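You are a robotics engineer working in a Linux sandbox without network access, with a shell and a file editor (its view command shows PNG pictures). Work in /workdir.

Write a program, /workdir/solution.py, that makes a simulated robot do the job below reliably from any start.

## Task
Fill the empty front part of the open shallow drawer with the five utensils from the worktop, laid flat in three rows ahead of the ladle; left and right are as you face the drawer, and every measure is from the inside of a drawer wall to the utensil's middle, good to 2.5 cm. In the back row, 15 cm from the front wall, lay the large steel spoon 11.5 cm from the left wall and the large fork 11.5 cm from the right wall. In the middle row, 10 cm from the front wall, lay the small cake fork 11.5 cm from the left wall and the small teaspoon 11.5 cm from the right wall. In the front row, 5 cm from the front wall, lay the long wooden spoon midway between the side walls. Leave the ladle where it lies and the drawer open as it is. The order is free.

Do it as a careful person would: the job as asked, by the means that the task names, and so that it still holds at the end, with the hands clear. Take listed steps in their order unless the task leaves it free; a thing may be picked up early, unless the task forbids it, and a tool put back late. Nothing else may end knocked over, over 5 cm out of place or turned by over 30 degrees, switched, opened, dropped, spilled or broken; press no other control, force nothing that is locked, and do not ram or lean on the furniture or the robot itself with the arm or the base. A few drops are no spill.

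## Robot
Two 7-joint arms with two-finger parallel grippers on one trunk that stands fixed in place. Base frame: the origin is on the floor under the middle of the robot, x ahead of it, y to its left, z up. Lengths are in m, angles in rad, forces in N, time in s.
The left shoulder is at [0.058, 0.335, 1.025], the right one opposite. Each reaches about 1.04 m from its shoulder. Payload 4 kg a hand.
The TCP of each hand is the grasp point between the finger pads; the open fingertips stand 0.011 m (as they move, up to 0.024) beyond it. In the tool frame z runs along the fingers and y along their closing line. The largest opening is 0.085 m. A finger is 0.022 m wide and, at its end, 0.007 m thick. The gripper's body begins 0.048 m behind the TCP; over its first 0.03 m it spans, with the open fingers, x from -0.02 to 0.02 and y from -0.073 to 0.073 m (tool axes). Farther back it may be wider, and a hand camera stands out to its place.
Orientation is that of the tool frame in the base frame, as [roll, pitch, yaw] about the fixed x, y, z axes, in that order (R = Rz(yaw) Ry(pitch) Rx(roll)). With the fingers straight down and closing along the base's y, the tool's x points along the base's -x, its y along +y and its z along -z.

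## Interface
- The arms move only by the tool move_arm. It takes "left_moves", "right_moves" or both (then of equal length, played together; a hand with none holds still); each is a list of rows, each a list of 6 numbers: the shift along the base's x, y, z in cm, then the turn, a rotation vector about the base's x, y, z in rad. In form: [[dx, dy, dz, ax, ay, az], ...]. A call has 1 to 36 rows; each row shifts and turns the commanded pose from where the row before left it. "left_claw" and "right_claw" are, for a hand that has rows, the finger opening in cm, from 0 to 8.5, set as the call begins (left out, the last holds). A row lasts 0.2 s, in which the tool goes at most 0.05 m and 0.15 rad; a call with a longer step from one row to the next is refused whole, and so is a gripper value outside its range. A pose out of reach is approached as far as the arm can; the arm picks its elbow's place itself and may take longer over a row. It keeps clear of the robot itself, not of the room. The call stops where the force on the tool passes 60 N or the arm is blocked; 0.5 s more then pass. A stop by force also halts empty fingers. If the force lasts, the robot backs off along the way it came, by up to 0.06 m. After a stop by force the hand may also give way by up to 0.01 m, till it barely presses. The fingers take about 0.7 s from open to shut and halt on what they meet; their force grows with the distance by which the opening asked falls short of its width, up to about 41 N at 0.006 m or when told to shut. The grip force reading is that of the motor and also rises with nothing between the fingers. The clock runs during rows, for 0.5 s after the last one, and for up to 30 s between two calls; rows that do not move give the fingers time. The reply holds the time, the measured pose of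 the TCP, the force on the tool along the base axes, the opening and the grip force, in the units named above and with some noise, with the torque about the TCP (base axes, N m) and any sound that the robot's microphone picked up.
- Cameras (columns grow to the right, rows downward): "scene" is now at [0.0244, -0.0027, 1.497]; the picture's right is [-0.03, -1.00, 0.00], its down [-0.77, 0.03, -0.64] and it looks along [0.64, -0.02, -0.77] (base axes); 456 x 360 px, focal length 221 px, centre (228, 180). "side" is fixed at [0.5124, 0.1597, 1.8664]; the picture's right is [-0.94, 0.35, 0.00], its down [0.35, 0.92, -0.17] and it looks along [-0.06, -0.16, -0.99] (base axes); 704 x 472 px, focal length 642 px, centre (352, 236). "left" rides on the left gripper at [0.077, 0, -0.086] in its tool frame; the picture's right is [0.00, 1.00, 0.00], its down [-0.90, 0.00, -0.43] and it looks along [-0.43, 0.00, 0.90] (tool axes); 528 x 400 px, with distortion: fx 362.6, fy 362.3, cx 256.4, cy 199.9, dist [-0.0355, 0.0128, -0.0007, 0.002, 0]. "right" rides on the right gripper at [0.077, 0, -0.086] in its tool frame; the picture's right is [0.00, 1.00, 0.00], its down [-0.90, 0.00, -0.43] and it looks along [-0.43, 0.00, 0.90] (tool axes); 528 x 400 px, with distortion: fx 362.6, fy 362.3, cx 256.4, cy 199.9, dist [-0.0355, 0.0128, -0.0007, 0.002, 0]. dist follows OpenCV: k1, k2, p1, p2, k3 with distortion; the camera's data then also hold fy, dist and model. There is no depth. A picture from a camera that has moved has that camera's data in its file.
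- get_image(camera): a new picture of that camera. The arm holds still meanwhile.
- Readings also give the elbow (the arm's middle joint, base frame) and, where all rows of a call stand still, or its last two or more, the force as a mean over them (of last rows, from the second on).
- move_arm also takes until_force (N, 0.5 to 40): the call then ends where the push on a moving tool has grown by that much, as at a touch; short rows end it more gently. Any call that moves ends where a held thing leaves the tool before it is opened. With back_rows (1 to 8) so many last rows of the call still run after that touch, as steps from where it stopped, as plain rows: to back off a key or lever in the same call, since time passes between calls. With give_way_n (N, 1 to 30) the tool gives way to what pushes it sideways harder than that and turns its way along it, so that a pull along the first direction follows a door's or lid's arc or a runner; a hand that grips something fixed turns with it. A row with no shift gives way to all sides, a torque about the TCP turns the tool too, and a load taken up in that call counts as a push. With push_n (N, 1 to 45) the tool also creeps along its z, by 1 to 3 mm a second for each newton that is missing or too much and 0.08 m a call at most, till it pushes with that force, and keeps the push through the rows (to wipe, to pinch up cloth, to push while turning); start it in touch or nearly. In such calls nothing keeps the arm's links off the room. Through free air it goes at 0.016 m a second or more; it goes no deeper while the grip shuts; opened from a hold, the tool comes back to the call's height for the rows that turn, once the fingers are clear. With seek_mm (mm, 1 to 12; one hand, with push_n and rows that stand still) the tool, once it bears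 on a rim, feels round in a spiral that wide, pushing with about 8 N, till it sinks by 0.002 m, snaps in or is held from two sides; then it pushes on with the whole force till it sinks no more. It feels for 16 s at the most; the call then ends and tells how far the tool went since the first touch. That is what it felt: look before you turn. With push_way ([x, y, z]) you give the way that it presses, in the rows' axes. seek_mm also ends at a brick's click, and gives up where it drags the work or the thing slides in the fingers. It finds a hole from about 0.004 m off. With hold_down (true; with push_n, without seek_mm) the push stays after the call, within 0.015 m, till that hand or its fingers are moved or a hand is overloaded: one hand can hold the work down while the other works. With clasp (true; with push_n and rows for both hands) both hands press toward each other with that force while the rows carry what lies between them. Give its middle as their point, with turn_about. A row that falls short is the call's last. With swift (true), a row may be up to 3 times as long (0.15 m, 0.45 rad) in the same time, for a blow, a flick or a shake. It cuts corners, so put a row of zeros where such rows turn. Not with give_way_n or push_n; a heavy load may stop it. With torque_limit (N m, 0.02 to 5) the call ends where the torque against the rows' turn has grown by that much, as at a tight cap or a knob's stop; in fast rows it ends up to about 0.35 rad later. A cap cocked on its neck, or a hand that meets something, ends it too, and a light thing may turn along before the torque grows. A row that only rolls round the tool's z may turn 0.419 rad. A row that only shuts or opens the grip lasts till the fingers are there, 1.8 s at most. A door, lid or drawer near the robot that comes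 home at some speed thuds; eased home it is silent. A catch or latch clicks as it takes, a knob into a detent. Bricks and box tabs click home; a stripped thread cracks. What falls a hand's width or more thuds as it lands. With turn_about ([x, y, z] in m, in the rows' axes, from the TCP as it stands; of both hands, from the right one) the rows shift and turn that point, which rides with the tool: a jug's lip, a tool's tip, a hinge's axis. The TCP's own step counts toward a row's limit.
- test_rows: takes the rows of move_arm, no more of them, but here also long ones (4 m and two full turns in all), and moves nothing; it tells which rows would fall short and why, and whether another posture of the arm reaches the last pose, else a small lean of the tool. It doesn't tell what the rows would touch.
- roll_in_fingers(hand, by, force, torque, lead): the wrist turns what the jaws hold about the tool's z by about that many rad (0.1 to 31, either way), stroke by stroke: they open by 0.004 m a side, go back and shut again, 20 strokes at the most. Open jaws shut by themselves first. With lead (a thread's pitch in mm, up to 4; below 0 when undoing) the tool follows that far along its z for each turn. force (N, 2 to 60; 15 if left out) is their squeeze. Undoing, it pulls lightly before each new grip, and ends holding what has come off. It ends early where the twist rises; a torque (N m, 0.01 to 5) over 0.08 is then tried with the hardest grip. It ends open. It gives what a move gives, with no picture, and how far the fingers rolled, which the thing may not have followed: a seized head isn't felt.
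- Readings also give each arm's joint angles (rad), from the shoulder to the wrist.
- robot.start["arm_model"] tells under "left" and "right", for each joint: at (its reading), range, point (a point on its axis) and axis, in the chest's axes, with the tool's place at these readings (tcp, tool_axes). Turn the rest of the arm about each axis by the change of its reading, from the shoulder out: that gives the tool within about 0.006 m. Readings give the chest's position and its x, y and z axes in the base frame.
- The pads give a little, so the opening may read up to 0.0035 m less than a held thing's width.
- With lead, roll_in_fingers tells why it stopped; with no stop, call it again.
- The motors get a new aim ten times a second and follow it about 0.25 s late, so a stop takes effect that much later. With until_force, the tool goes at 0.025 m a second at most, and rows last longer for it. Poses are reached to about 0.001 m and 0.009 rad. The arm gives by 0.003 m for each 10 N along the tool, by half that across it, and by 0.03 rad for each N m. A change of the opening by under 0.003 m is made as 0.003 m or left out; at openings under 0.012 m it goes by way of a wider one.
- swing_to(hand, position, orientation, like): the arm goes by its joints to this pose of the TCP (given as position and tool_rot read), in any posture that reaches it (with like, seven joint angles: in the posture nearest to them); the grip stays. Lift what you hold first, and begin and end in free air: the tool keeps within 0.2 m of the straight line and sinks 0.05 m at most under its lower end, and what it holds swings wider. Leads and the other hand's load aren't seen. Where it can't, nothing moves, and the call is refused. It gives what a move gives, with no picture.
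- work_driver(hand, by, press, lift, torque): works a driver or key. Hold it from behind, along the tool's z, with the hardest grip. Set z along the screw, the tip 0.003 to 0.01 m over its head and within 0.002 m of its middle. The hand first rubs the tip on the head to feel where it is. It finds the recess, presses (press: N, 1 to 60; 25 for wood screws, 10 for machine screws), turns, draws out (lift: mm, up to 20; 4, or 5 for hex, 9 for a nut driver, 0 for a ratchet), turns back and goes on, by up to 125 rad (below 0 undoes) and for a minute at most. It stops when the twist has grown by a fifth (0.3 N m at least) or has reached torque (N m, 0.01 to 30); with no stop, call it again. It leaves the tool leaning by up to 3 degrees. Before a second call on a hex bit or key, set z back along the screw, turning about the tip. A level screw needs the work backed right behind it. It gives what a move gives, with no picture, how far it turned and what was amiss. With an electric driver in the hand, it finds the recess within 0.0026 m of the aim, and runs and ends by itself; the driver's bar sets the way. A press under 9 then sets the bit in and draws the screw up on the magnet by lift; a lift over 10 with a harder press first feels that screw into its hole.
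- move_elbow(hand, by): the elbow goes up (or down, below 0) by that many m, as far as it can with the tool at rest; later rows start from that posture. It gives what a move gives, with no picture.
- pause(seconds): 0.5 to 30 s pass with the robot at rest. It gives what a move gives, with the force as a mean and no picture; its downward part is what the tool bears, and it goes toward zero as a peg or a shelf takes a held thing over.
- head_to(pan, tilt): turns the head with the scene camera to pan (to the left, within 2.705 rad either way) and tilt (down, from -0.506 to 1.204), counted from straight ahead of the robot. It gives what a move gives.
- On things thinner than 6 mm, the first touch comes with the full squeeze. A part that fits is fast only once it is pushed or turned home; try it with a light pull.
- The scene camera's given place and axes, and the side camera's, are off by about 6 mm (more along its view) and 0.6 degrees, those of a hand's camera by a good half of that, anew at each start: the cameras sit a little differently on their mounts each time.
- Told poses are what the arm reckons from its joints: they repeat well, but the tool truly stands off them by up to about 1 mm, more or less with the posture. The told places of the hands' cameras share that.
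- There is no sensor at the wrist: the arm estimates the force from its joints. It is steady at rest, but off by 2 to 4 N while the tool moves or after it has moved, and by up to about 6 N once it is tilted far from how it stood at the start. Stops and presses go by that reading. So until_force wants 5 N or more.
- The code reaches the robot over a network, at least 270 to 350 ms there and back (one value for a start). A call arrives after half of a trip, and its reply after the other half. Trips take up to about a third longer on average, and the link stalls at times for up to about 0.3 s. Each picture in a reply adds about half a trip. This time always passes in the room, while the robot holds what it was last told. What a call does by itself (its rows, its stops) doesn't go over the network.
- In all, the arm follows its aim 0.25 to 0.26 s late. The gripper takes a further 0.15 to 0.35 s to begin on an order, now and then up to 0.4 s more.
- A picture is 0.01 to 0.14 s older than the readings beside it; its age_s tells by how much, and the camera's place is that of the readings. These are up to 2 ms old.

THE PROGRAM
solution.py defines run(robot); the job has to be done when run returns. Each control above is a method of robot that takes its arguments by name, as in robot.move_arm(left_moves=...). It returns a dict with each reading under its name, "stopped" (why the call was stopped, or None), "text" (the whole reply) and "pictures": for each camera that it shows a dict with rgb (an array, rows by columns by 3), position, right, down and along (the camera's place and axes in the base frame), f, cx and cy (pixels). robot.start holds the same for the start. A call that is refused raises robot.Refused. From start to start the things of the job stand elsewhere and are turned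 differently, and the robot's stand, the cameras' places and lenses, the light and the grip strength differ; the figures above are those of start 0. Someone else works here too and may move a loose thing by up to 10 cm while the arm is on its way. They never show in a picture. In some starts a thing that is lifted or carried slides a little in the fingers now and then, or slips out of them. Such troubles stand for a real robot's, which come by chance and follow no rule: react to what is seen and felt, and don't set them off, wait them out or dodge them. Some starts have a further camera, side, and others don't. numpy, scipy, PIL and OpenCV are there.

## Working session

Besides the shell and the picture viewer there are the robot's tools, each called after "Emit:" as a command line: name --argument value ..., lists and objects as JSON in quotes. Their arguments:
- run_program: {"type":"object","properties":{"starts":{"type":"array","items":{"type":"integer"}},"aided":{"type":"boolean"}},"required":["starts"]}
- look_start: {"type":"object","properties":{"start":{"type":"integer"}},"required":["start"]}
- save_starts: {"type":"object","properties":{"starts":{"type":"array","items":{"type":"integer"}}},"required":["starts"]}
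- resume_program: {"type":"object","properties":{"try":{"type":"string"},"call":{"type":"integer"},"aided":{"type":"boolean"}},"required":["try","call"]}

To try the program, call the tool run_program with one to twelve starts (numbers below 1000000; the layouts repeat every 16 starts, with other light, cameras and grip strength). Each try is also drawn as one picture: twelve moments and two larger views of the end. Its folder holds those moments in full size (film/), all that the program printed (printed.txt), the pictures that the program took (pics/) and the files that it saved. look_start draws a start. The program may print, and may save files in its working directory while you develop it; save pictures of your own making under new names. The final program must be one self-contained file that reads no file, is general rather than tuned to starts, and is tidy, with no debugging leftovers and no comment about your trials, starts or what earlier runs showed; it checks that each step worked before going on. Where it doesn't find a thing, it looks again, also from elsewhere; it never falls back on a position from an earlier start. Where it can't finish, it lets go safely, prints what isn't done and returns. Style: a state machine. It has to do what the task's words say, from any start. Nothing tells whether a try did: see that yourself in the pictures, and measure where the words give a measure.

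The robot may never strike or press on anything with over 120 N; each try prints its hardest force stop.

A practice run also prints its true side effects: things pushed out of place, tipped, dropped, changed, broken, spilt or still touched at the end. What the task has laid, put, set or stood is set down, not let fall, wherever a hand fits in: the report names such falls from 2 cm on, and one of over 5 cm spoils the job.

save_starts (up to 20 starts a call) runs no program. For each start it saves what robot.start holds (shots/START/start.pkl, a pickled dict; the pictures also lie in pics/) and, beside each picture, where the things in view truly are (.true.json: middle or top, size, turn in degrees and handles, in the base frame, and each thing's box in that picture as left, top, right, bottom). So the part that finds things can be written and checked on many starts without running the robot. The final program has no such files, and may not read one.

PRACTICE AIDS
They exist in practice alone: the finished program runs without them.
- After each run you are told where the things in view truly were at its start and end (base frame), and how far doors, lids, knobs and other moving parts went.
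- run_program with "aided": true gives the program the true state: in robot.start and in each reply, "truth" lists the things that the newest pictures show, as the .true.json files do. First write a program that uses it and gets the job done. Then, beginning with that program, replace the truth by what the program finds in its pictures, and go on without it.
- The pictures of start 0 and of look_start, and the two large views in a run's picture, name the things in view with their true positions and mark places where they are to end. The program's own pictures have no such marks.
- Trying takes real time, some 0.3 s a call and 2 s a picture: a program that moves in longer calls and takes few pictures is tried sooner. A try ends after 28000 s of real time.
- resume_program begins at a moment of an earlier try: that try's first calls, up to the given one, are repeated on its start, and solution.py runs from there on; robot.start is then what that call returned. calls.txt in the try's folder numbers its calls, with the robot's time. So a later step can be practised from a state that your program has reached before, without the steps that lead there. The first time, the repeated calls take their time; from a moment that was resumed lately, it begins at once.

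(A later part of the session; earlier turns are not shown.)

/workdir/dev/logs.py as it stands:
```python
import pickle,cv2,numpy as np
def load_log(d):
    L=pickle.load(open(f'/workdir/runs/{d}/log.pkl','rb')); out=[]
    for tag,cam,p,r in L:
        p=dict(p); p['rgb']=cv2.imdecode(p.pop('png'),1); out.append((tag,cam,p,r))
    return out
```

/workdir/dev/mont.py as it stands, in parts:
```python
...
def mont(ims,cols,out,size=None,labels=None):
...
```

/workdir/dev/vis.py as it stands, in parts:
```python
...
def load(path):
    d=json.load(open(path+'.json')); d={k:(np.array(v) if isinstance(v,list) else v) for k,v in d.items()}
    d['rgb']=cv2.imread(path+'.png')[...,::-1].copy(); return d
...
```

```bash
cd /workdir && cut -c1-170 runs/010_start1/notes.txt | grep -v -E "choose"
```

```text
  23.1 find_drawer: cpu 0.1
  41.2 survey: cpu 0.1
  46.4 approach:spoon cpu 0.2
  53.1 grip:spoon cpu 0.0 left s=0.063 open=0.056 w=0.0374 F=29.9 pick=[-90.   0.   0.] place=[-90.  16.   0.] cost=0.4 top=0.9007
      held 54.6 [-0.0632 -0.0012  0.0165] yaw -1 tilt 0 w 0.0374 z 0.954
      held 58.8 [-0.0636 -0.0007  0.0183] yaw -1 tilt 16 w 0.0374 z 0.969
  58.8 carry:spoon cpu 0.0
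      held 62.0 [-0.064  -0.      0.0183] yaw -1 tilt 16 w 0.0374 z 0.824
  69.5 set_down:spoon cpu 0.0
  74.3 check:spoon cpu 0.0
  80.8 approach:fork cpu 0.2
  88.2 approach:fork cpu 0.2
  94.9 grip:fork cpu 0.0 left s=0.06 open=0.042 w=0.0242 F=29.5 pick=[-80.   0.   0.] place=[-90.  12.   0.] cost=0.3 top=0.9006
  96.5 carry:fork cpu 0.0
  97.7 recover:fork cpu 0.0
 100.0 search:fork cpu 0.0
 105.3 approach:fork cpu 0.2
 112.7 grip:fork cpu 0.0 left s=0.06 open=0.042 w=0.0242 F=30.2 pick=[-80.   0.   0.] place=[-90.  12.   0.] cost=0.3 top=0.9004
      held 114.2 [-0.0605  0.0008  0.0192] yaw -0 tilt 0 w 0.0242 z 0.958
      held 119.7 [-0.0607  0.0002  0.0187] yaw -0 tilt 12 w 0.0242 z 0.966
 119.7 carry:fork cpu 0.0
 122.4 set_down:fork cpu 0.0
 124.6 recover:fork cpu 0.0
 133.6 search:fork cpu 0.0
 139.3 approach:cake fork cpu 0.2
 146.5 grip:cake fork cpu 0.0 right s=0.047 open=0.036 w=0.0183 F=29.7 pick=[90.  0.  0.] place=[90.  0.  0.] cost=-0.2 top=0.9004
      held 148.1 [0.046  0.001  0.0198] yaw 0 tilt 0 w 0.0183 z 0.959
      held 152.8 [0.0463 0.0003 0.0191] yaw -0 tilt 0 w 0.0183 z 0.964
 152.8 carry:cake fork cpu 0.0
      held 156.1 [0.047  0.0004 0.0192] yaw -0 tilt 0 w 0.0183 z 0.818
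 162.1 set_down:cake fork cpu 0.0
 166.5 check:cake fork cpu 0.0
 173.5 approach:teaspoon cpu 0.1
 180.1 grip:teaspoon cpu 0.0 right s=0.044 open=0.041 w=0.0257 F=29.4 pick=[90.  0.  0.] place=[90.  0.  0.] cost=0.2 top=0.9005
      held 181.7 [ 0.0493 -0.0082  0.0521] yaw -16 tilt 0 w 0.0117 z 0.957
 182.9 carry:teaspoon cpu 0.0
 184.0 recover:teaspoon cpu 0.0
 186.1 search:teaspoon cpu 0.0
 192.2 approach:teaspoon cpu 0.1
 199.7 grip:teaspoon cpu 0.0 right s=0.044 open=0.044 w=0.0257 F=29.7 pick=[74.  0.  0.] place=[90.  0.  0.] cost=-0.0 top=0.9008
      held 202.0 [0.0421 0.0004 0.0194] yaw 0 tilt 0 w 0.0257 z 0.957
      held 206.9 [0.0426 0.0013 0.0196] yaw 0 tilt 0 w 0.0257 z 0.965
 206.9 carry:teaspoon cpu 0.0
      held 210.0 [0.0427 0.0014 0.0188] yaw -0 tilt 1 w 0.0257 z 0.818
 217.8 set_down:teaspoon cpu 0.0
 221.8 check:teaspoon cpu 0.0
 228.9 approach:wooden spoon cpu 0.5
 235.6 grip:wooden spoon cpu 0.0 right s=0.03 open=0.031 w=0.0109 F=30.1 pick=[90. -8.  8.] place=[90. -8.  8.] cost=1.4 top=0.9001
      held 237.1 [0.0289 0.0007 0.0237] yaw -0 tilt 0 w 0.0109 z 0.963
      held 240.6 [0.0297 0.0007 0.0242] yaw -0 tilt 0 w 0.0109 z 0.968
 240.6 carry:wooden spoon cpu 0.0
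      held 242.4 [0.0288 0.0006 0.0237] yaw -0 tilt 0 w 0.0109 z 0.957
 250.0 set_down:wooden spoon cpu 0.0
 253.1 check:wooden spoon cpu 0.0
 258.4 approach:wooden spoon cpu 0.3
 264.9 grip:wooden spoon cpu 0.0 right s=0.03 open=0.031 w=0.0117 F=29.3 pick=[90. 16.  0.] place=[90. 16.  0.] cost=3.0 top=0.8998
 266.6 carry:wooden spoon cpu 0.0
 267.6 recover:wooden spoon cpu 0.0
 270.1 search:wooden spoon cpu 0.0
 276.0 approach:wooden spoon cpu 0.3
 282.8 grip:wooden spoon cpu 0.0 right s=0.03 open=0.031 w=0.0113 F=30.2 pick=[90. 16.  0.] place=[90. 16.  0.] cost=3.0 top=0.8998
      held 284.2 [0.0301 0.0001 0.019 ] yaw -0 tilt 15 w 0.0113 z 0.964
      held 288.2 [ 0.0297 -0.0001  0.0186] yaw -0 tilt 14 w 0.0113 z 0.968
 288.2 carry:wooden spoon cpu 0.0
      held 291.4 [ 0.03   -0.0001  0.019 ] yaw 0 tilt 14 w 0.0113 z 0.820
 299.2 set_down:wooden spoon cpu 0.0
 303.7 check:wooden spoon cpu 0.0
 314.4 inspect:wooden spoon cpu 0.0
 319.2 finish:wooden spoon cpu 0.0
```

```bash
cd /workdir && cut -c1-170 runs/010_start11/notes.txt | grep -v -E "choose" | head -70
```

```text
  21.5 find_drawer: cpu 0.1
  36.3 survey: cpu 0.1
  41.4 approach:spoon cpu 0.2
  48.4 grip:spoon cpu 0.0 left s=0.063 open=0.056 w=0.0376 F=23.3 pick=[-90.   0.   0.] place=[-90.  16.   0.] cost=0.3 top=0.9004
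      held 49.8 [-0.0644  0.0003  0.0177] yaw 0 tilt 1 w 0.0376 z 0.953
  53.3 carry:spoon cpu 0.0
  54.3 recover:spoon cpu 0.0
  56.5 search:spoon cpu 0.0
  65.0 approach:spoon cpu 1.6
  74.5 grip:spoon cpu 0.0 left s=0.053 open=0.055 w=0.0556 F=0.0 pick=[-61.  28.  24.] place=[-90.  16.  24.] cost=44.1 top=0.9004
  85.5 approach:spoon cpu 1.6
  95.0 grip:spoon cpu 0.0 left s=0.053 open=0.055 w=0.0560 F=0.1 pick=[-59.  28.  24.] place=[-90.  16.  24.] cost=47.6 top=0.9004
 105.8 approach:spoon cpu 1.7
 115.2 grip:spoon cpu 0.0 left s=0.053 open=0.055 w=0.0556 F=0.1 pick=[-59.  28.  24.] place=[-90.  16.  24.] cost=50.7 top=0.9004
 126.3 approach:spoon cpu 1.5
 136.2 grip:spoon cpu 0.0 left s=0.053 open=0.055 w=0.0560 F=0.0 pick=[-58.  32.  24.] place=[-90.  16.  24.] cost=54.5 top=0.9004
 147.8 approach:spoon cpu 1.6
 157.6 grip:spoon cpu 0.0 left s=0.053 open=0.055 w=0.0560 F=0.1 pick=[-54.  32.  24.] place=[-90.  16.  24.] cost=59.7 top=0.9004
 177.3 approach:spoon cpu 1.6
 186.8 grip:spoon cpu 0.0 right s=0.053 open=0.055 w=0.0560 F=0.1 pick=[127. -32. -24.] place=[ 90. -16. -24.] cost=62.0 top=0.9004
 200.4 approach:spoon cpu 1.5
 209.9 grip:spoon cpu 0.0 right s=0.053 open=0.055 w=0.0556 F=0.1 pick=[129. -32. -24.] place=[ 90. -16. -24.] cost=67.3 top=0.9004
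 223.6 approach:spoon cpu 1.6
 233.1 grip:spoon cpu 0.0 right s=0.053 open=0.055 w=0.0560 F=0.2 pick=[134. -32. -24.] place=[ 90. -16. -24.] cost=71.8 top=0.9004
 247.6 approach:fork cpu 0.2
 254.3 grip:fork cpu 0.0 left s=0.06 open=0.042 w=0.0240 F=22.8 pick=[-90.   0.   0.] place=[-90.  12.   0.] cost=0.3 top=0.9004
      held 255.8 [-0.0605 -0.001   0.0194] yaw 0 tilt 0 w 0.024 z 0.957
      held 260.8 [-0.0608 -0.0006  0.0184] yaw -0 tilt 12 w 0.024 z 0.967
 260.8 carry:fork cpu 0.0
      held 263.7 [-0.0599 -0.0003  0.0189] yaw 0 tilt 12 w 0.024 z 0.821
 270.9 set_down:fork cpu 0.0
 275.3 check:fork cpu 0.0
 287.2 approach:cake fork cpu 0.1
 293.5 grip:cake fork cpu 0.0 right s=0.047 open=0.036 w=0.0184 F=22.1 pick=[90.  0.  0.] place=[90.  0.  0.] cost=-0.3 top=0.9008
      held 294.9 [0.0464 0.0005 0.019 ] yaw 0 tilt 0 w 0.0184 z 0.959
      held 299.4 [0.0464 0.0001 0.0194] yaw -0 tilt 0 w 0.0184 z 0.965
 299.4 carry:cake fork cpu 0.0
      held 302.3 [0.0457 0.0006 0.019 ] yaw 0 tilt 0 w 0.0184 z 0.818
 309.3 set_down:cake fork cpu 0.0
 313.1 check:cake fork cpu 0.0
 319.8 approach:teaspoon cpu 0.1
 326.6 grip:teaspoon cpu 0.0 right s=0.0 open=0.028 w=0.0096 F=23.0 pick=[90.  0.  0.] place=[90.  0.  0.] cost=0.9 top=0.9008
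      held 328.0 [0.0004 0.0005 0.0196] yaw -0 tilt 0 w 0.0096 z 0.961
 331.1 carry:teaspoon cpu 0.0
 332.1 recover:teaspoon cpu 0.0
 333.9 search:teaspoon cpu 0.0
 339.2 approach:teaspoon cpu 0.1
 346.1 grip:teaspoon cpu 0.0 right s=0.044 open=0.044 w=0.0256 F=22.9 pick=[81.  0.  0.] place=[90.  0.  0.] cost=-0.3 top=0.9006
      held 347.6 [0.0439 0.0022 0.0193] yaw -2 tilt 0 w 0.0256 z 0.958
      held 350.4 [0.0433 0.0023 0.019 ] yaw -2 tilt 0 w 0.0256 z 0.964
 350.4 carry:teaspoon cpu 0.0
      held 353.4 [0.0436 0.0019 0.0194] yaw -2 tilt 0 w 0.0256 z 0.817
 360.2 set_down:teaspoon cpu 0.0
 364.3 check:teaspoon cpu 0.0
 372.2 approach:wooden spoon cpu 0.6
 378.6 grip:wooden spoon cpu 0.0 right s=0.03 open=0.031 w=0.0112 F=23.0 pick=[90.  0.  0.] place=[90.  0.  0.] cost=-0.0 top=0.9006
      held 380.8 [ 0.0295 -0.0004  0.0171] yaw 0 tilt 1 w 0.0112 z 0.960
      held 383.8 [ 0.0292 -0.0005  0.0163] yaw 0 tilt 1 w 0.0112 z 0.964
 383.8 carry:wooden spoon cpu 0.0
      held 385.3 [0.0293 0.0004 0.0165] yaw 0 tilt 1 w 0.0112 z 0.955
 392.3 set_down:wooden spoon cpu 0.0
 395.9 check:wooden spoon cpu 0.0
 400.9 approach:wooden spoon cpu 0.4
 407.2 grip:wooden spoon cpu 0.0 right s=0.03 open=0.031 w=0.0116 F=22.3 pick=[90. 16.  0.] place=[90. 16.  0.] cost=3.0 top=0.9001
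      held 408.7 [0.03   0.0002 0.0199] yaw -0 tilt 3 w 0.0116 z 0.965
      held 412.4 [0.0295 0.0003 0.0197] yaw 0 tilt 3 w 0.0116 z 0.967
 412.4 carry:wooden spoon cpu 0.0
      held 415.5 [ 0.0302 -0.0004  0.0196] yaw -0 tilt 3 w 0.0116 z 0.821
 422.8 set_down:wooden spoon cpu 0.0
 427.0 check:wooden spoon cpu 0.0
```

```bash
cd /workdir && cat > dev/trace.py <<'EOF'
import pickle,sys,numpy as np
T=pickle.load(open(f'/workdir/runs/{sys.argv[1]}/trace.pkl','rb')); a,b=map(float,sys.argv[2:4])
for tag,k,r in T:
    if a<=r['time']<=b:
        h='left' if 'left_moves' in k else 'right'
        print(r['time'],tag,h[0],len(k[h+'_moves']),'claw',k.get(h+'_claw') and round(k[h+'_claw'],2),'uf' if k.get('until_force') else '',r[h+'_position'],'F',r[h+'_contact_force'],'w',r[h+'_gripper_width'],r[h+'_grasp_force'],(r['stopped'] or '')[:int(sys.argv[4]) if len(sys.argv)>4 else 60])
EOF
python3 dev/trace.py 010_start1 88 98 200; python3 dev/trace.py 010_start1 119 125 200; python3 dev/trace.py 010_start1 152 163; python3 dev/trace.py 010_start1 174 184;  python3 dev/trace.py 010_start1 259 268
python3 - <<'EOF'
import sys; sys.path.insert(0,'/workdir/dev')
from logs import *
for d,name in (('010_start1','wooden spoon'),('010_start11','wooden spoon'),('010_start4','wooden spoon'),('010_start10','wooden spoon')):
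    print(d,[(tag.split(':')[0][:4],r['known'][name]['tilt']) for tag,cam,p,r in load_log(d) if name in tag])
EOF
```

```text
88.2 approach:fork l 9 claw 4.2  [0.6211, 0.0857, 0.9522] F [0.6, -1.0, 1.8] w 0.0425 0.0 
89.8 grip:fork l 1 claw None  [0.6201, 0.0863, 0.9387] F [1.9, -1.1, 1.3] w 0.0425 0.1 
92.2 grip:fork l 9 claw None uf [0.6211, 0.0856, 0.9225] F [0.6, -0.8, 2.7] w 0.0425 0.0 stopped in row 7 (left hand): the force on the tool changed by as much as was asked; the commanded pose now lies on the row's line, as far along as the tool got
93.3 grip:fork l 1 claw None  [0.6214, 0.0856, 0.9223] F [0.9, -0.7, 6.1] w 0.0425 0.0 
94.9 grip:fork l 1 claw 0.0  [0.622, 0.0855, 0.9242] F [2.2, -0.9, 5.7] w 0.0242 29.5 
96.5 carry:fork l 3 claw None  [0.6184, 0.0869, 0.9581] F [-0.7, -2.0, -1.4] w 0.0 24.1 stopped in row 3 (left hand): the held thing left the tool; the commanded pose is now the measured one
97.7 recover:fork l 1 claw None  [0.6185, 0.0869, 0.9805] F [0.4, -2.5, -0.4] w 0.0 24.2 
119.7 carry:fork l 19 claw None  [0.4196, -0.2207, 0.9663] F [0.7, 0.1, -1.0] w 0.0242 29.5 
122.4 set_down:fork l 8 claw None  [0.4485, -0.2207, 0.8247] F [-0.3, -0.1, 1.4] w 0.0 23.8 stopped in row 8 (left hand): the held thing left the tool; the commanded pose is now the measured one
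124.6 recover:fork l 6 claw None  [0.4155, -0.2209, 0.9806] F [1.2, -0.9, -2.9] w 0.0 24.4 
152.8 carry:cake fork r 16 claw None  [0.4109, 0.0157, 0.9642] F [1.6, -1.3, -1.7] w 0.0183 29.8 
156.1 set_down:cake fork r 8 claw None  [0.4108, 0.016, 0.8183] F [0.1, 0.0, -1.6] w 0.0183 30.1 
158.2 set_down:cake fork r 12 claw None uf [0.4112, 0.0152, 0.8136] F [0.6, 0.3, -2.3] w 0.0183 29.6 stopped in row 3 (right hand): the force on the tool changed
159.3 set_down:cake fork r 1 claw None  [0.4113, 0.0156, 0.8158] F [0.6, -0.2, -3.5] w 0.0183 30.3 
160.8 set_down:cake fork r 1 claw 2.73  [0.4113, 0.0155, 0.8157] F [0.6, -0.3, -3.2] w 0.0273 0.0 
162.1 set_down:cake fork r 2 claw None  [0.4104, 0.0154, 0.8186] F [0.8, 0.7, 1.2] w 0.0273 0.0 
175.2 grip:teaspoon r 1 claw None  [0.7003, -0.1541, 0.9383] F [0.5, -0.6, 1.8] w 0.041 0.0 
177.5 grip:teaspoon r 9 claw None uf [0.6998, -0.1532, 0.9226] F [-0.3, -0.2, 0.8] w 0.0413 0.0 stopped in row 7 (right hand): the force on the tool changed
178.6 grip:teaspoon r 1 claw None  [0.6998, -0.1531, 0.9226] F [0.2, 1.0, 3.6] w 0.0413 0.1 
180.1 grip:teaspoon r 1 claw 0.0  [0.6992, -0.1534, 0.9243] F [0.4, -0.1, 5.4] w 0.0257 29.4 
181.7 carry:teaspoon r 3 claw None  [0.7004, -0.1539, 0.9574] F [-0.6, 0.9, -1.5] w 0.0117 2.0 
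182.9 carry:teaspoon r 15 claw None  [0.7004, -0.1541, 0.9574] F [-0.7, 0.7, -1.0] w 0.0 17.3 stopped in row 1 (right hand): the held thing left the tool;
184.0 recover:teaspoon r 1 claw None  [0.7005, -0.1543, 0.9803] F [2.4, 0.7, -0.3] w 0.0 17.0 
260.0 grip:wooden spoon r 1 claw None  [0.5977, -0.2, 0.945] F [1.7, 0.4, -0.7] w 0.0308 0.0 
262.2 grip:wooden spoon r 9 claw None uf [0.5932, -0.1994, 0.9283] F [1.8, 0.5, 0.7] w 0.0308 0.0 stopped in row 7 (right hand): the force on the tool changed
263.3 grip:wooden spoon r 1 claw None  [0.5944, -0.1994, 0.9275] F [3.0, -1.4, 6.8] w 0.0312 0.6 
264.9 grip:wooden spoon r 1 claw 0.0  [0.5942, -0.1992, 0.9261] F [4.9, 0.2, 5.6] w 0.0117 29.3 
266.6 carry:wooden spoon r 3 claw None  [0.6027, -0.2003, 0.9647] F [0.3, -0.8, -0.2] w 0.0 22.8 stopped in row 3 (right hand): the held thing left the tool;
267.6 recover:wooden spoon r 1 claw None  [0.6073, -0.2001, 0.9797] F [-0.1, -1.8, 0.0] w 0.0 23.2 
010_start1 [('appr', 0), ('appr', 0), ('held', 0), ('held', 0), ('held', 0), ('chec', 0), ('appr', 0), ('appr', 0), ('sear', 13), ('appr', 13), ('appr', 13), ('held', 15), ('held', 14), ('held', 14), ('chec', 0), ('insp', 0), ('insp', 0)]
010_start11 [('appr', 0), ('appr', 0), ('held', 1), ('held', 1), ('held', 1), ('chec', 0), ('appr', 0), ('appr', 0), ('held', 3), ('held', 3), ('held', 3), ('chec', 0), ('insp', 0), ('insp', 0)]
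010_start4 [('appr', 0), ('appr', 0), ('held', 1), ('held', 1), ('held', 0), ('chec', 13), ('appr', 13), ('appr', 13), ('held', 14), ('held', 13), ('held', 13), ('chec', 0), ('insp', 0), ('insp', 0)]
010_start10 [('appr', 0), ('appr', 0), ('held', 1), ('held', 0), ('held', 0), ('chec', 0), ('appr', 0), ('appr', 0), ('held', 5), ('held', 4), ('held', 4), ('chec', 0), ('insp', 0), ('insp', 0)]
```

View /workdir/runs/010_start11/film.png

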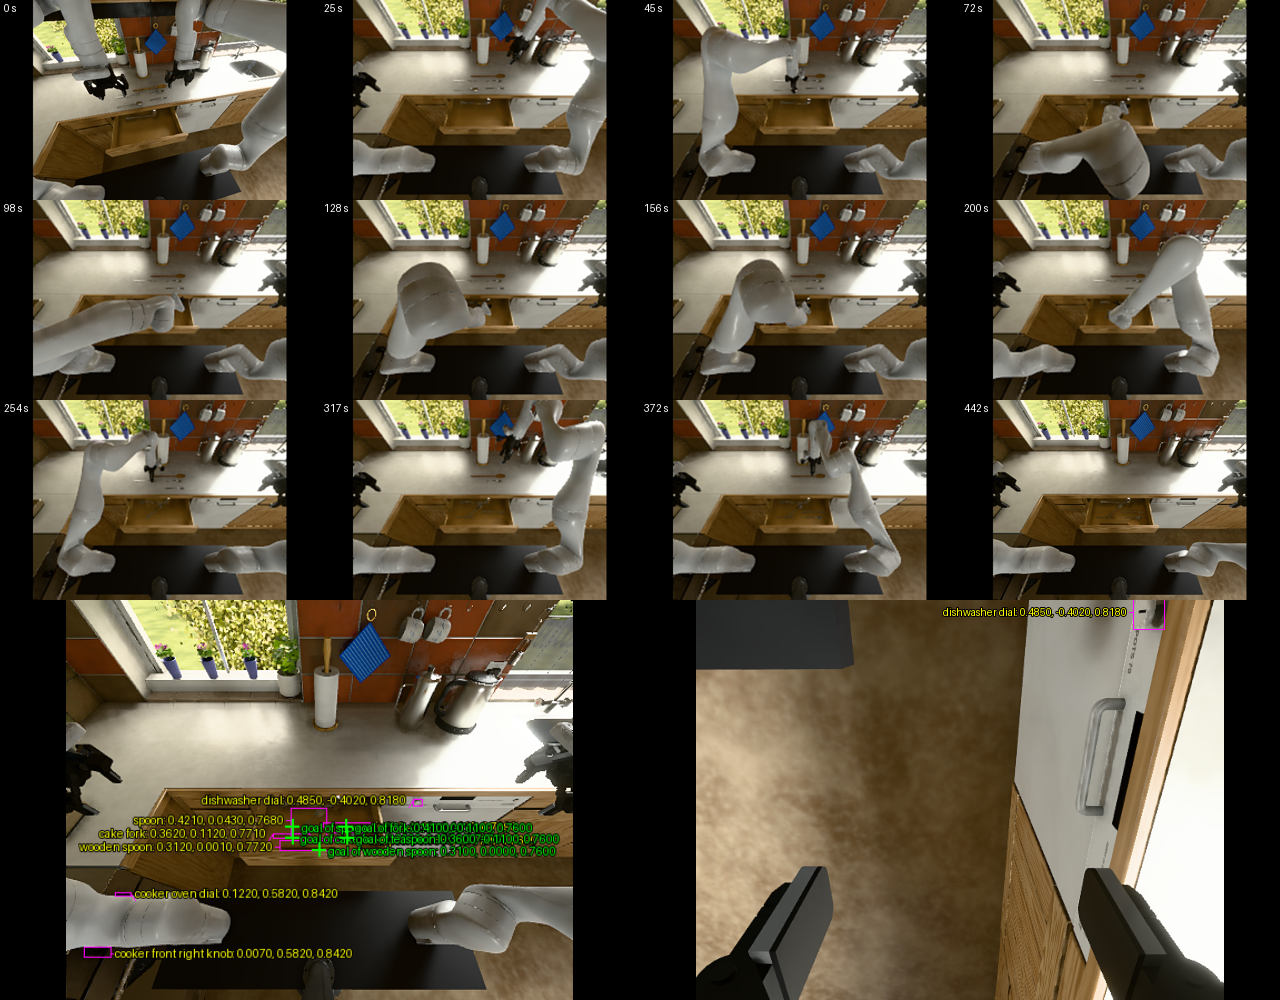

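```bash
cd /workdir && for d in 004_start0 005_start0 006_start0 007_start0 007_start2; do echo == $d; cut -c1-150 runs/$d/printed.txt | head -24; done
```

```text
== 004_start0
spoon off 0 claw 0 touch 0.9233 | dz 0.0082 w 0.0 g 31.3 F [-1.6, 0.0, 10.8] | w 0.0 29.5 [0.55, 0.117, 0.905] -91.0 0 [0.9, 0.91] stopped in row 4 (l
spoon off 0 claw 0.6 touch 0.9236 | dz 0.0035 w 0.0095 g 27.3 F [-1.1, -0.3, 5.0] | w 0.0012 0.0 [0.554, 0.117, 0.905] -92.0 0 [0.9, 0.91] stopped in 
spoon off 0 claw 0.4 touch 0.9234 | dz 0.0040 w 0.0088 g 28.2 F [-1.8, -1.6, 5.2] | w 0.0048 0.1 [0.555, 0.117, 0.905] -93.0 0 [0.9, 0.91] stopped in 
spoon off 0.015 claw 0 touch 0.9233 | dz 0.0070 w 0.0 g 30.8 F [-0.5, 0.5, 9.9] | w 0.0 30.8 [0.56, 0.117, 0.905] -93.0 0 [0.9, 0.91] stopped in row 3
spoon off 0.015 claw 0.6 touch 0.9235 | dz 0.0074 w 0.006 g 0.0 F [-1.6, -2.0, -0.1] | w 0.006 0.0 [0.56, 0.117, 0.905] -89.0 0 [0.9, 0.91] 
spoon off 0.03 claw 0 touch 0.9236 | dz 0.0060 w 0.0 g 30.9 F [-0.8, 0.3, 9.9] | w 0.0 32.9 [0.561, 0.117, 0.905] -90.0 0 [0.9, 0.91] stopped in row 3
spoon off 0.03 claw 0.8 touch 0.9234 | dz 0.0063 w 0.008 g 0.0 F [-1.4, 0.4, 0.9] | w 0.008 0.0 [0.562, 0.117, 0.905] -90.0 0 [0.9, 0.91] 
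spoon off -0.015 claw 0 touch 0.9234 | dz 0.0085 w 0.0 g 31.0 F [-1.2, 1.2, 12.8] | w 0.0 32.8 [0.564, 0.117, 0.905] -91.0 0 [0.9, 0.91] stopped in ro
fork off 0 claw 0 touch 0.9235 | dz 0.0079 w 0.0 g 30.9 F [0.0, -0.5, 1.0] | w 0.0 29.2 [0.645, 0.142, 0.905] -91.0 0 [0.9, 0.91] stopped in row 2 (le
fork off 0 claw 0.6 touch 0.9233 | dz 0.0019 w 0.0112 g 26.2 F [-1.0, -2.1, 3.3] | w 0.0112 25.6 [0.647, 0.14, 0.943] -91.0 0 [0.938, 0.948] 
fork off 0 claw 0.4 touch 0.9233 | dz 0.0036 w 0.0095 g 31.0 F [-0.9, -0.8, 5.0] | w 0.0036 1.0 [0.649, 0.14, 0.905] -91.0 0 [0.9, 0.91] stopped in ro
fork off 0.015 claw 0 touch 0.9232 | dz 0.0071 w 0.0 g 31.8 F [-1.2, -1.5, -0.2] | w 0.0 32.8 [0.649, 0.139, 0.905] -93.0 0 [0.9, 0.91] 
fork off 0.015 claw 0.6 touch 0.9232 | dz 0.0028 w 0.0109 g 23.5 F [-1.0, -0.6, 4.1] | w 0.0065 0.6 [0.65, 0.139, 0.905] -93.0 0 [0.9, 0.91] stopped i
fork off 0.03 claw 0 touch 0.9233 | dz 0.0061 w 0.0 g 31.2 F [0.2, 0.4, 8.4] | w 0.0 31.1 [0.651, 0.139, 0.905] -93.0 0 [0.9, 0.91] stopped in row 3 (
fork off 0.03 claw 0.8 touch 0.9234 | dz 0.0062 w 0.008 g 0.0 F [-0.5, 0.0, 1.9] | w 0.008 0.0 [0.658, 0.138, 0.905] -91.0 0 [0.9, 0.91] 
fork off -0.015 claw 0 touch 0.9234 | dz 0.0086 w 0.0 g 30.9 F [-1.6, -0.1, 9.9] | w 0.0 33.2 [0.659, 0.138, 0.905] -92.0 0 [0.9, 0.91] stopped in row
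== 005_start0
spoon off 0 claw 2.4 touch 0.9230 | d [-0.0004 -0.0009  0.0004] w 0.0245 g 0.0 F [-0.4, -0.3, -0.2] [0.549, 0.116, 0.905] -90.0 0 [0.9, 0.91] 
spoon off 0 claw 2.0 touch 0.9230 | d [-0.0004 -0.0009  0.0004] w 0.0204 g 0.1 F [-0.3, -0.5, -0.3] [0.549, 0.116, 0.905] -90.0 0 [0.9, 0.91] 
spoon off 0 claw 1.65 touch 0.9230 | d [-0.0004 -0.0008  0.0004] w 0.0163 g 0.0 F [-0.4, -0.3, -0.2] [0.549, 0.116, 0.905] -90.0 0 [0.9, 0.91] 
spoon off 0 claw 1.3 touch 0.9230 | d [-0.0004 -0.0008  0.0004] w 0.0133 g 0.1 F [-0.5, -0.2, -0.2] [0.549, 0.116, 0.905] -90.0 0 [0.9, 0.91] 
spoon off 0 claw 0.95 touch 0.9230 | d [-0.0003 -0.0011  0.0021] w 0.0112 g 17.5 F [-0.6, -0.1, 2.9] [0.549, 0.116, 0.905] -90.0 0 [0.9, 0.91] 
spoon off 0 claw 0.6 touch 0.9230 | d [-0.0003 -0.0011  0.0021] w 0.0112 g 23.7 F [-0.4, -1.2, 2.5] [0.549, 0.116, 0.905] -90.0 0 [0.9, 0.91] 
spoon off 0 claw 0.25 touch 0.9230 | d [-0.0004 -0.0011  0.0021] w 0.0112 g 40.8 F [-0.8, 0.0, 2.7] [0.549, 0.116, 0.905] -90.0 0 [0.9, 0.91] 
spoon off 0.04 claw 2.4 touch 0.9230 | d [0.0002 0.0003 0.0003] w 0.024 g 0.0 F [-0.4, -1.1, 0.8] [0.549, 0.116, 0.905] -90.0 0 [0.9, 0.91] 
spoon off 0.04 claw 2.0 touch 0.9230 | d [0.0002 0.0003 0.0003] w 0.0201 g 0.1 F [-0.4, -1.2, 0.8] [0.549, 0.116, 0.905] -90.0 0 [0.9, 0.91] 
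spoon off 0.04 claw 1.65 touch 0.9230 | d [0.0002 0.0003 0.0003] w 0.0168 g 0.1 F [-0.3, -1.2, 0.7] [0.549, 0.116, 0.905] -90.0 0 [0.9, 0.91] 
spoon off 0.04 claw 1.3 touch 0.9230 | d [ 0.0009 -0.0009  0.0063] w 0.0128 g 0.0 F [0.1, -0.2, 0.7] [0.555, 0.116, 0.905] -93.0 0 [0.9, 0.91] stopped
spoon off 0.04 claw 0.95 touch 0.9230 | d [ 0.0009 -0.0008  0.0064] w 0.01 g 0.1 F [0.1, -0.1, 0.2] [0.555, 0.116, 0.905] -93.0 0 [0.9, 0.91] 
spoon off 0.04 claw 0.6 touch 0.9230 | d [ 0.001  -0.0011  0.0063] w 0.0056 g 0.0 F [0.2, -0.4, -0.5] [0.555, 0.116, 0.905] -94.0 0 [0.9, 0.91] 
spoon off 0.04 claw 0.25 touch 0.9230 | d [ 0.0012 -0.0011  0.0061] w 0.0032 g 0.1 F [0.9, -1.1, 1.7] [0.554, 0.115, 0.905] -93.0 0 [0.9, 0.91] 
fork off 0 claw 2.4 touch 0.9233 | d [ 0.0002 -0.0008 -0.0002] w 0.0245 g 0.2 F [0.0, 0.6, 0.9] [0.643, 0.142, 0.905] -90.0 0 [0.9, 0.91] 
fork off 0 claw 2.0 touch 0.9233 | d [ 0.0002 -0.0008 -0.0002] w 0.0204 g 0.1 F [0.0, 0.7, 0.7] [0.643, 0.142, 0.905] -90.0 0 [0.9, 0.91] 
fork off 0 claw 1.65 touch 0.9233 | d [ 0.0002 -0.0007 -0.0002] w 0.0163 g 0.1 F [0.1, 0.7, 0.8] [0.643, 0.142, 0.905] -90.0 0 [0.9, 0.91] 
fork off 0 claw 1.3 touch 0.9233 | d [ 0.0002 -0.0008 -0.0001] w 0.0133 g 0.3 F [0.0, 0.5, 0.9] [0.643, 0.142, 0.905] -90.0 0 [0.9, 0.91] 
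fork off 0 claw 0.95 touch 0.9233 | d [ 0.0004 -0.0008  0.0028] w 0.0104 g 10.4 F [-0.6, 0.6, 3.2] [0.644, 0.142, 0.905] -90.0 0 [0.9, 0.91] 
fork off 0 claw 0.6 touch 0.9233 | d [ 0.0004 -0.0008  0.0027] w 0.0104 g 25.8 F [-0.5, -0.3, 3.1] [0.644, 0.142, 0.905] -90.0 0 [0.9, 0.91] 
fork off 0 claw 0.25 touch 0.9233 | d [ 0.0004 -0.0008  0.0027] w 0.0104 g 25.4 F [-0.6, -0.4, 3.1] [0.644, 0.142, 0.905] -90.0 0 [0.9, 0.91] 
fork off 0.04 claw 2.4 touch 0.9233 | d [ 0.0002 -0.0002  0.    ] w 0.024 g 0.1 F [-0.9, -1.1, -0.5] [0.644, 0.142, 0.905] -90.0 0 [0.9, 0.91] 
fork off 0.04 claw 2.0 touch 0.9233 | d [ 0.0002 -0.0002  0.    ] w 0.0201 g 0.0 F [-0.9, -1.1, -0.6] [0.644, 0.142, 0.905] -90.0 0 [0.9, 0.91] 
fork off 0.04 claw 1.65 touch 0.9233 | d [ 0.0002 -0.0002  0.    ] w 0.0168 g 0.1 F [-1.0, -1.0, -0.6] [0.644, 0.142, 0.905] -90.0 0 [0.9, 0.91] 
== 006_start0
spoon off 0 pre 0.005 [0] F0 7.1 z0 0.9234 | z 0.9237 w 0.0136 g 40.3 F 10.2  || w 0.0 32.8 [0.551, 0.116, 0.905] -91.0 0 [0.9, 0.91] STOP
spoon off -0.012 pre 0.005 [0] F0 8.3 z0 0.9235 | z 0.9241 w 0.0128 g 41.1 F 9.3  || w 0.0 31.9 [0.553, 0.115, 0.905] -92.0 0 [0.9, 0.91] STOP
spoon off 0 pre 0.009 [0] F0 15.6 z0 0.9235 | z 0.9237 w 0.0136 g 38.4 F 15.6  || w 0.0027 0.0 [0.554, 0.115, 0.905] -92.0 0 [0.9, 0.91] STOP
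spoon off -0.012 pre 0.005 [0.8, 0.3] F0 7.1 z0 0.9233 | z 0.9240 w 0.0128 g 23.2 F 8.9  | z 0.9240 w 0.0128 g 40.8 F 7.4  || w 0.002 0.1 [0.556, 0.11
spoon off 0 pre 0.002 [1.2, 0.85, 0.5, 0] F0 2.9 z0 0.9235 | z 0.9238 w 0.0136 g 19.2 F 3.7  | z 0.9238 w 0.0136 g 24.3 F 4.0  | z 0.9238 w 0.0136 g 4
fork off 0 pre 0.005 [0] F0 6.4 z0 0.9236 | z 0.9239 w 0.0136 g 40.0 F 6.4  || w 0.0 31.4 [0.645, 0.141, 0.905] -91.0 0 [0.9, 0.91] STOP
fork off -0.012 pre 0.005 [0] F0 8.6 z0 0.9236 | z 0.9240 w 0.0133 g 40.7 F 7.7  || w 0.0 30.9 [0.646, 0.141, 0.905] -92.0 0 [0.9, 0.91] STOP
fork off 0 pre 0.009 [0] F0 12.1 z0 0.9234 | z 0.9237 w 0.0136 g 40.4 F 12.4  || w 0.0 33.0 [0.648, 0.141, 0.905] -92.0 0 [0.9, 0.91] STOP
fork off -0.012 pre 0.005 [0.8, 0.3] F0 7.6 z0 0.9235 | z 0.9239 w 0.0128 g 24.3 F 6.6  | z 0.9239 w 0.0128 g 40.9 F 6.4  || w 0.002 0.1 [0.649, 0.141
fork off 0 pre 0.002 [1.2, 0.85, 0.5, 0] F0 3.6 z0 0.9234 | z 0.9236 w 0.0136 g 20.0 F 3.9  | z 0.9236 w 0.0136 g 23.8 F 3.4  | z 0.9236 w 0.0136 g 40
cake fork off 0 pre 0.005 [0] F0 6.5 z0 0.9233 | z 0.9239 w 0.0104 g 40.8 F 7.3  || w 0.0104 41.2 [0.559, -0.131, 0.942] -90.0 0 [0.937, 0.947] 
cake fork off -0.012 pre 0.005 [0] F0 7.0 z0 0.9236 | z 0.9238 w 0.01 g 40.8 F 6.5  || w 0.01 41.0 [0.56, -0.131, 0.941] -90.0 0 [0.936, 0.946] 
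cake fork off 0 pre 0.009 [0] F0 11.5 z0 0.9236 | z 0.9237 w 0.0104 g 41.1 F 12.0  || w 0.0104 40.5 [0.56, -0.13, 0.941] -90.0 1 [0.936, 0.947] 
cake fork off -0.012 pre 0.005 [0.8, 0.3] F0 5.2 z0 0.9234 | z 0.9237 w 0.01 g 25.7 F 5.4  | z 0.9237 w 0.01 g 26.2 F 5.0  || w 0.01 26.0 [0.562, -0.1
cake fork off 0 pre 0.002 [1.2, 0.85, 0.5, 0] F0 2.0 z0 0.9236 | z 0.9236 w 0.0116 g 0.2 F 2.4  | z 0.9237 w 0.0104 g 22.2 F 2.8  | z 0.9236 w 0.0104 
== 007_start0
spoon off -0.080 z0 0.9205 | z 0.9225 w 0.036 g 40.3 F 6.3  || w 0.036 40.7 0.9601 [0.55, 0.117, 0.942] -90.0 0 [0.937, 0.948] 
spoon off -0.067 z0 0.9205 | z 0.9224 w 0.0376 g 40.7 F 3.8  || w 0.0376 41.3 0.9603 [0.55, 0.118, 0.942] -90.0 0 [0.937, 0.948] 
spoon off -0.053 z0 0.9204 | z 0.9225 w 0.0367 g 40.3 F 4.4  || w 0.0367 40.9 0.9604 [0.551, 0.119, 0.943] -90.0 0 [0.937, 0.948] 
spoon off -0.042 z0 0.9205 | z 0.9230 w 0.0308 g 41.2 F 5.9  || w 0.0308 41.0 0.9602 [0.552, 0.119, 0.942] -90.0 0 [0.937, 0.947] 
spoon off -0.032 z0 0.9204 | z 0.9239 w 0.0124 g 40.6 F 7.0  || w 0.0 32.4 0.9461 [0.554, 0.114, 0.905] -90.0 0 [0.9, 0.91] STOP
spoon off -0.023 z0 0.9205 | z 0.9237 w 0.0128 g 40.5 F 6.0  || w 0.0 31.5 0.9417 [0.554, 0.114, 0.905] -90.0 0 [0.9, 0.91] STOP
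spoon off -0.011 z0 0.9234 | z 0.9268 w 0.0104 g 40.6 F 12.7  || w 0.0 33.4 0.9392 [0.554, 0.114, 0.905] -91.0 0 [0.9, 0.91] STOP
spoon off 0.000 z0 0.9235 | z 0.9322 w 0.0 g 30.7 F 19.4  || w 0.0 33.0 0.9506 [0.553, 0.116, 0.905] -91.0 0 [0.9, 0.91] STOP
spoon off 0.015 z0 0.9234 | z 0.9239 w 0.0139 g 40.4 F 7.8  || w 0.0 31.2 0.9404 [0.555, 0.116, 0.905] -92.0 0 [0.9, 0.91] STOP
spoon off 0.031 z0 0.9234 | z 0.9238 w 0.0145 g 40.8 F 6.8  || w 0.0 32.9 0.9379 [0.556, 0.116, 0.905] -92.0 0 [0.9, 0.91] STOP
spoon off 0.050 z0 0.9232 | z 0.9236 w 0.0151 g 41.3 F 7.8  || w 0.0 30.5 0.9369 [0.557, 0.116, 0.905] -93.0 0 [0.9, 0.91] STOP
spoon off 0.073 z0 0.9236 | z 0.9280 w 0.0 g 31.1 F 14.4  || w 0.0 31.0 0.9438 [0.557, 0.116, 0.905] -93.0 0 [0.9, 0.91] STOP
== 007_start2
fork off -0.080 z0 0.9234 | z 0.9242 w 0.024 g 29.5 F 6.4  || w 0.024 29.9 0.9606 [0.653, 0.213, 0.941] -90.0 0 [0.936, 0.946] 
fork off -0.066 z0 0.9233 | z 0.9242 w 0.024 g 29.7 F 7.3  || w 0.024 29.9 0.9605 [0.652, 0.213, 0.941] -90.0 0 [0.936, 0.946] 
fork off -0.053 z0 0.9232 | z 0.9242 w 0.024 g 29.3 F 6.5  || w 0.024 29.8 0.9605 [0.652, 0.213, 0.941] -90.0 0 [0.936, 0.946] 
fork off -0.042 z0 0.9232 | z 0.9243 w 0.024 g 30.2 F 5.6  || w 0.024 29.4 0.9604 [0.652, 0.214, 0.941] -90.0 0 [0.936, 0.946] 
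fork off -0.032 z0 0.9233 | z 0.9242 w 0.024 g 30.1 F 7.8  || w 0.024 29.5 0.9602 [0.652, 0.214, 0.941] -91.0 0 [0.936, 0.946] 
fork off -0.023 z0 0.9233 | z 0.9252 w 0.0124 g 30.2 F 7.7  || w 0.0 24.4 0.9446 [0.652, 0.214, 0.905] -91.0 0 [0.9, 0.91] STOP
fork off -0.011 z0 0.9243 | z 0.9271 w 0.0108 g 30.2 F 9.8  || w 0.0 24.4 0.9446 [0.652, 0.214, 0.905] -91.0 0 [0.9, 0.91] STOP
fork off 0.000 z0 0.9244 | z 0.9253 w 0.0128 g 29.7 F 7.7  || w 0.0 24.5 0.9424 [0.653, 0.214, 0.905] -91.0 0 [0.9, 0.91] STOP
fork off 0.015 z0 0.9242 | z 0.9264 w 0.0124 g 29.7 F 9.8  || w 0.0 22.0 0.9397 [0.654, 0.214, 0.905] -91.0 0 [0.9, 0.91] STOP
fork off 0.030 z0 0.9243 | z 0.9246 w 0.0144 g 29.4 F 7.9  || w 0.0 23.7 0.9428 [0.655, 0.215, 0.905] -91.0 0 [0.9, 0.91] STOP
fork off 0.049 z0 0.9242 | z 0.9265 w 0.0128 g 29.6 F 10.8  || w 0.0 22.8 0.9373 [0.655, 0.214, 0.905] -91.0 0 [0.9, 0.91] STOP
fork off 0.072 z0 0.9242 | z 0.9247 w 0.0152 g 29.4 F 8.3  || w 0.0 22.1 0.9368 [0.656, 0.214, 0.905] -91.0 0 [0.9, 0.91] STOP
```

```bash
cd /workdir && python3 dev/trace.py 010_start11 49 76 40; python3 - <<'EOF'
import sys; sys.path.insert(0,'/workdir/dev')
from logs import *; from mont import mont
L=load_log('010_start11')
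sel=[(t,c,p,r) for t,c,p,r in L if t.endswith(':spoon')][:9]+[x for x in L if x[0].startswith('inspect')]+[x for x in L if x[0].startswith('find')][1:2]
for t,c,p,r in sel[4:7]: print(t,r['known']['spoon'])
mont([p['rgb'] for t,c,p,r in sel],4,'dev/a.png',labels=[t for t,c,p,r in sel])
EOF
```

```text
49.8 carry:spoon l 3 claw None  [0.5332, 0.0425, 0.9533] F [0.7, 0.7, 0.1] w 0.0376 22.7 
53.3 carry:spoon l 10 claw None  [0.3536, 0.0496, 0.9698] F [0.5, 2.0, 1.6] w 0.0 17.8 stopped in row 10 (left hand): the held 
54.3 recover:spoon l 1 claw None  [0.3498, 0.0499, 0.9804] F [0.1, 2.6, 1.0] w 0.0 18.5 
56.5 search:spoon l 7 claw 8.5  [0.3723, 0.0289, 1.0174] F [-1.4, 2.3, 2.2] w 0.0852 0.1 
59.8 approach:spoon l 6 claw 8.5  [0.4029, 0.0647, 1.0168] F [0.5, 1.6, -0.2] w 0.0852 0.1 
65.0 approach:spoon l 14 claw 5.5  [0.4057, -0.0076, 0.8305] F [-0.1, 0.7, 2.9] w 0.0552 0.1 
66.5 grip:spoon l 1 claw None  [0.4127, -0.0048, 0.8159] F [0.8, 0.3, 1.5] w 0.0552 0.1 
68.9 grip:spoon l 10 claw None uf [0.4197, 0.0002, 0.7994] F [-0.4, -0.8, 2.8] w 0.0552 0.1 stopped in row 8 (left hand): the force 
69.9 grip:spoon l 1 claw None  [0.4177, -0.0028, 0.7947] F [-3.4, -1.6, 9.4] w 0.0572 1.8 
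71.8 grip:spoon l 1 claw 0.0  [0.4192, -0.0011, 0.7938] F [-3.3, 0.6, 6.2] w 0.0 14.2 
72.9 grip:spoon l 1 claw None  [0.4194, 0.0001, 0.7956] F [-2.0, 1.4, 0.7] w 0.0 19.0 stopped in row 1 (left hand): the held t
74.5 grip:spoon l 1 claw 5.5  [0.4197, -0.0002, 0.7964] F [-0.1, 0.2, 2.8] w 0.0556 0.0 
approach:spoon {'name': 'spoon', 'centre': [0.417, 0.04, 0.768], 'size': [0.191, 0.038, 0.01], 'yaw': -61.0, 'tilt': 177, 'foot_top_z': [0.757, 0.778]}
approach:spoon {'name': 'spoon', 'centre': [0.417, 0.04, 0.768], 'size': [0.191, 0.038, 0.01], 'yaw': -61.0, 'tilt': 177, 'foot_top_z': [0.757, 0.778]}
approach:spoon {'name': 'spoon', 'centre': [0.417, 0.041, 0.768], 'size': [0.191, 0.038, 0.01], 'yaw': -59.0, 'tilt': 177, 'foot_top_z': [0.757, 0.778]}
```

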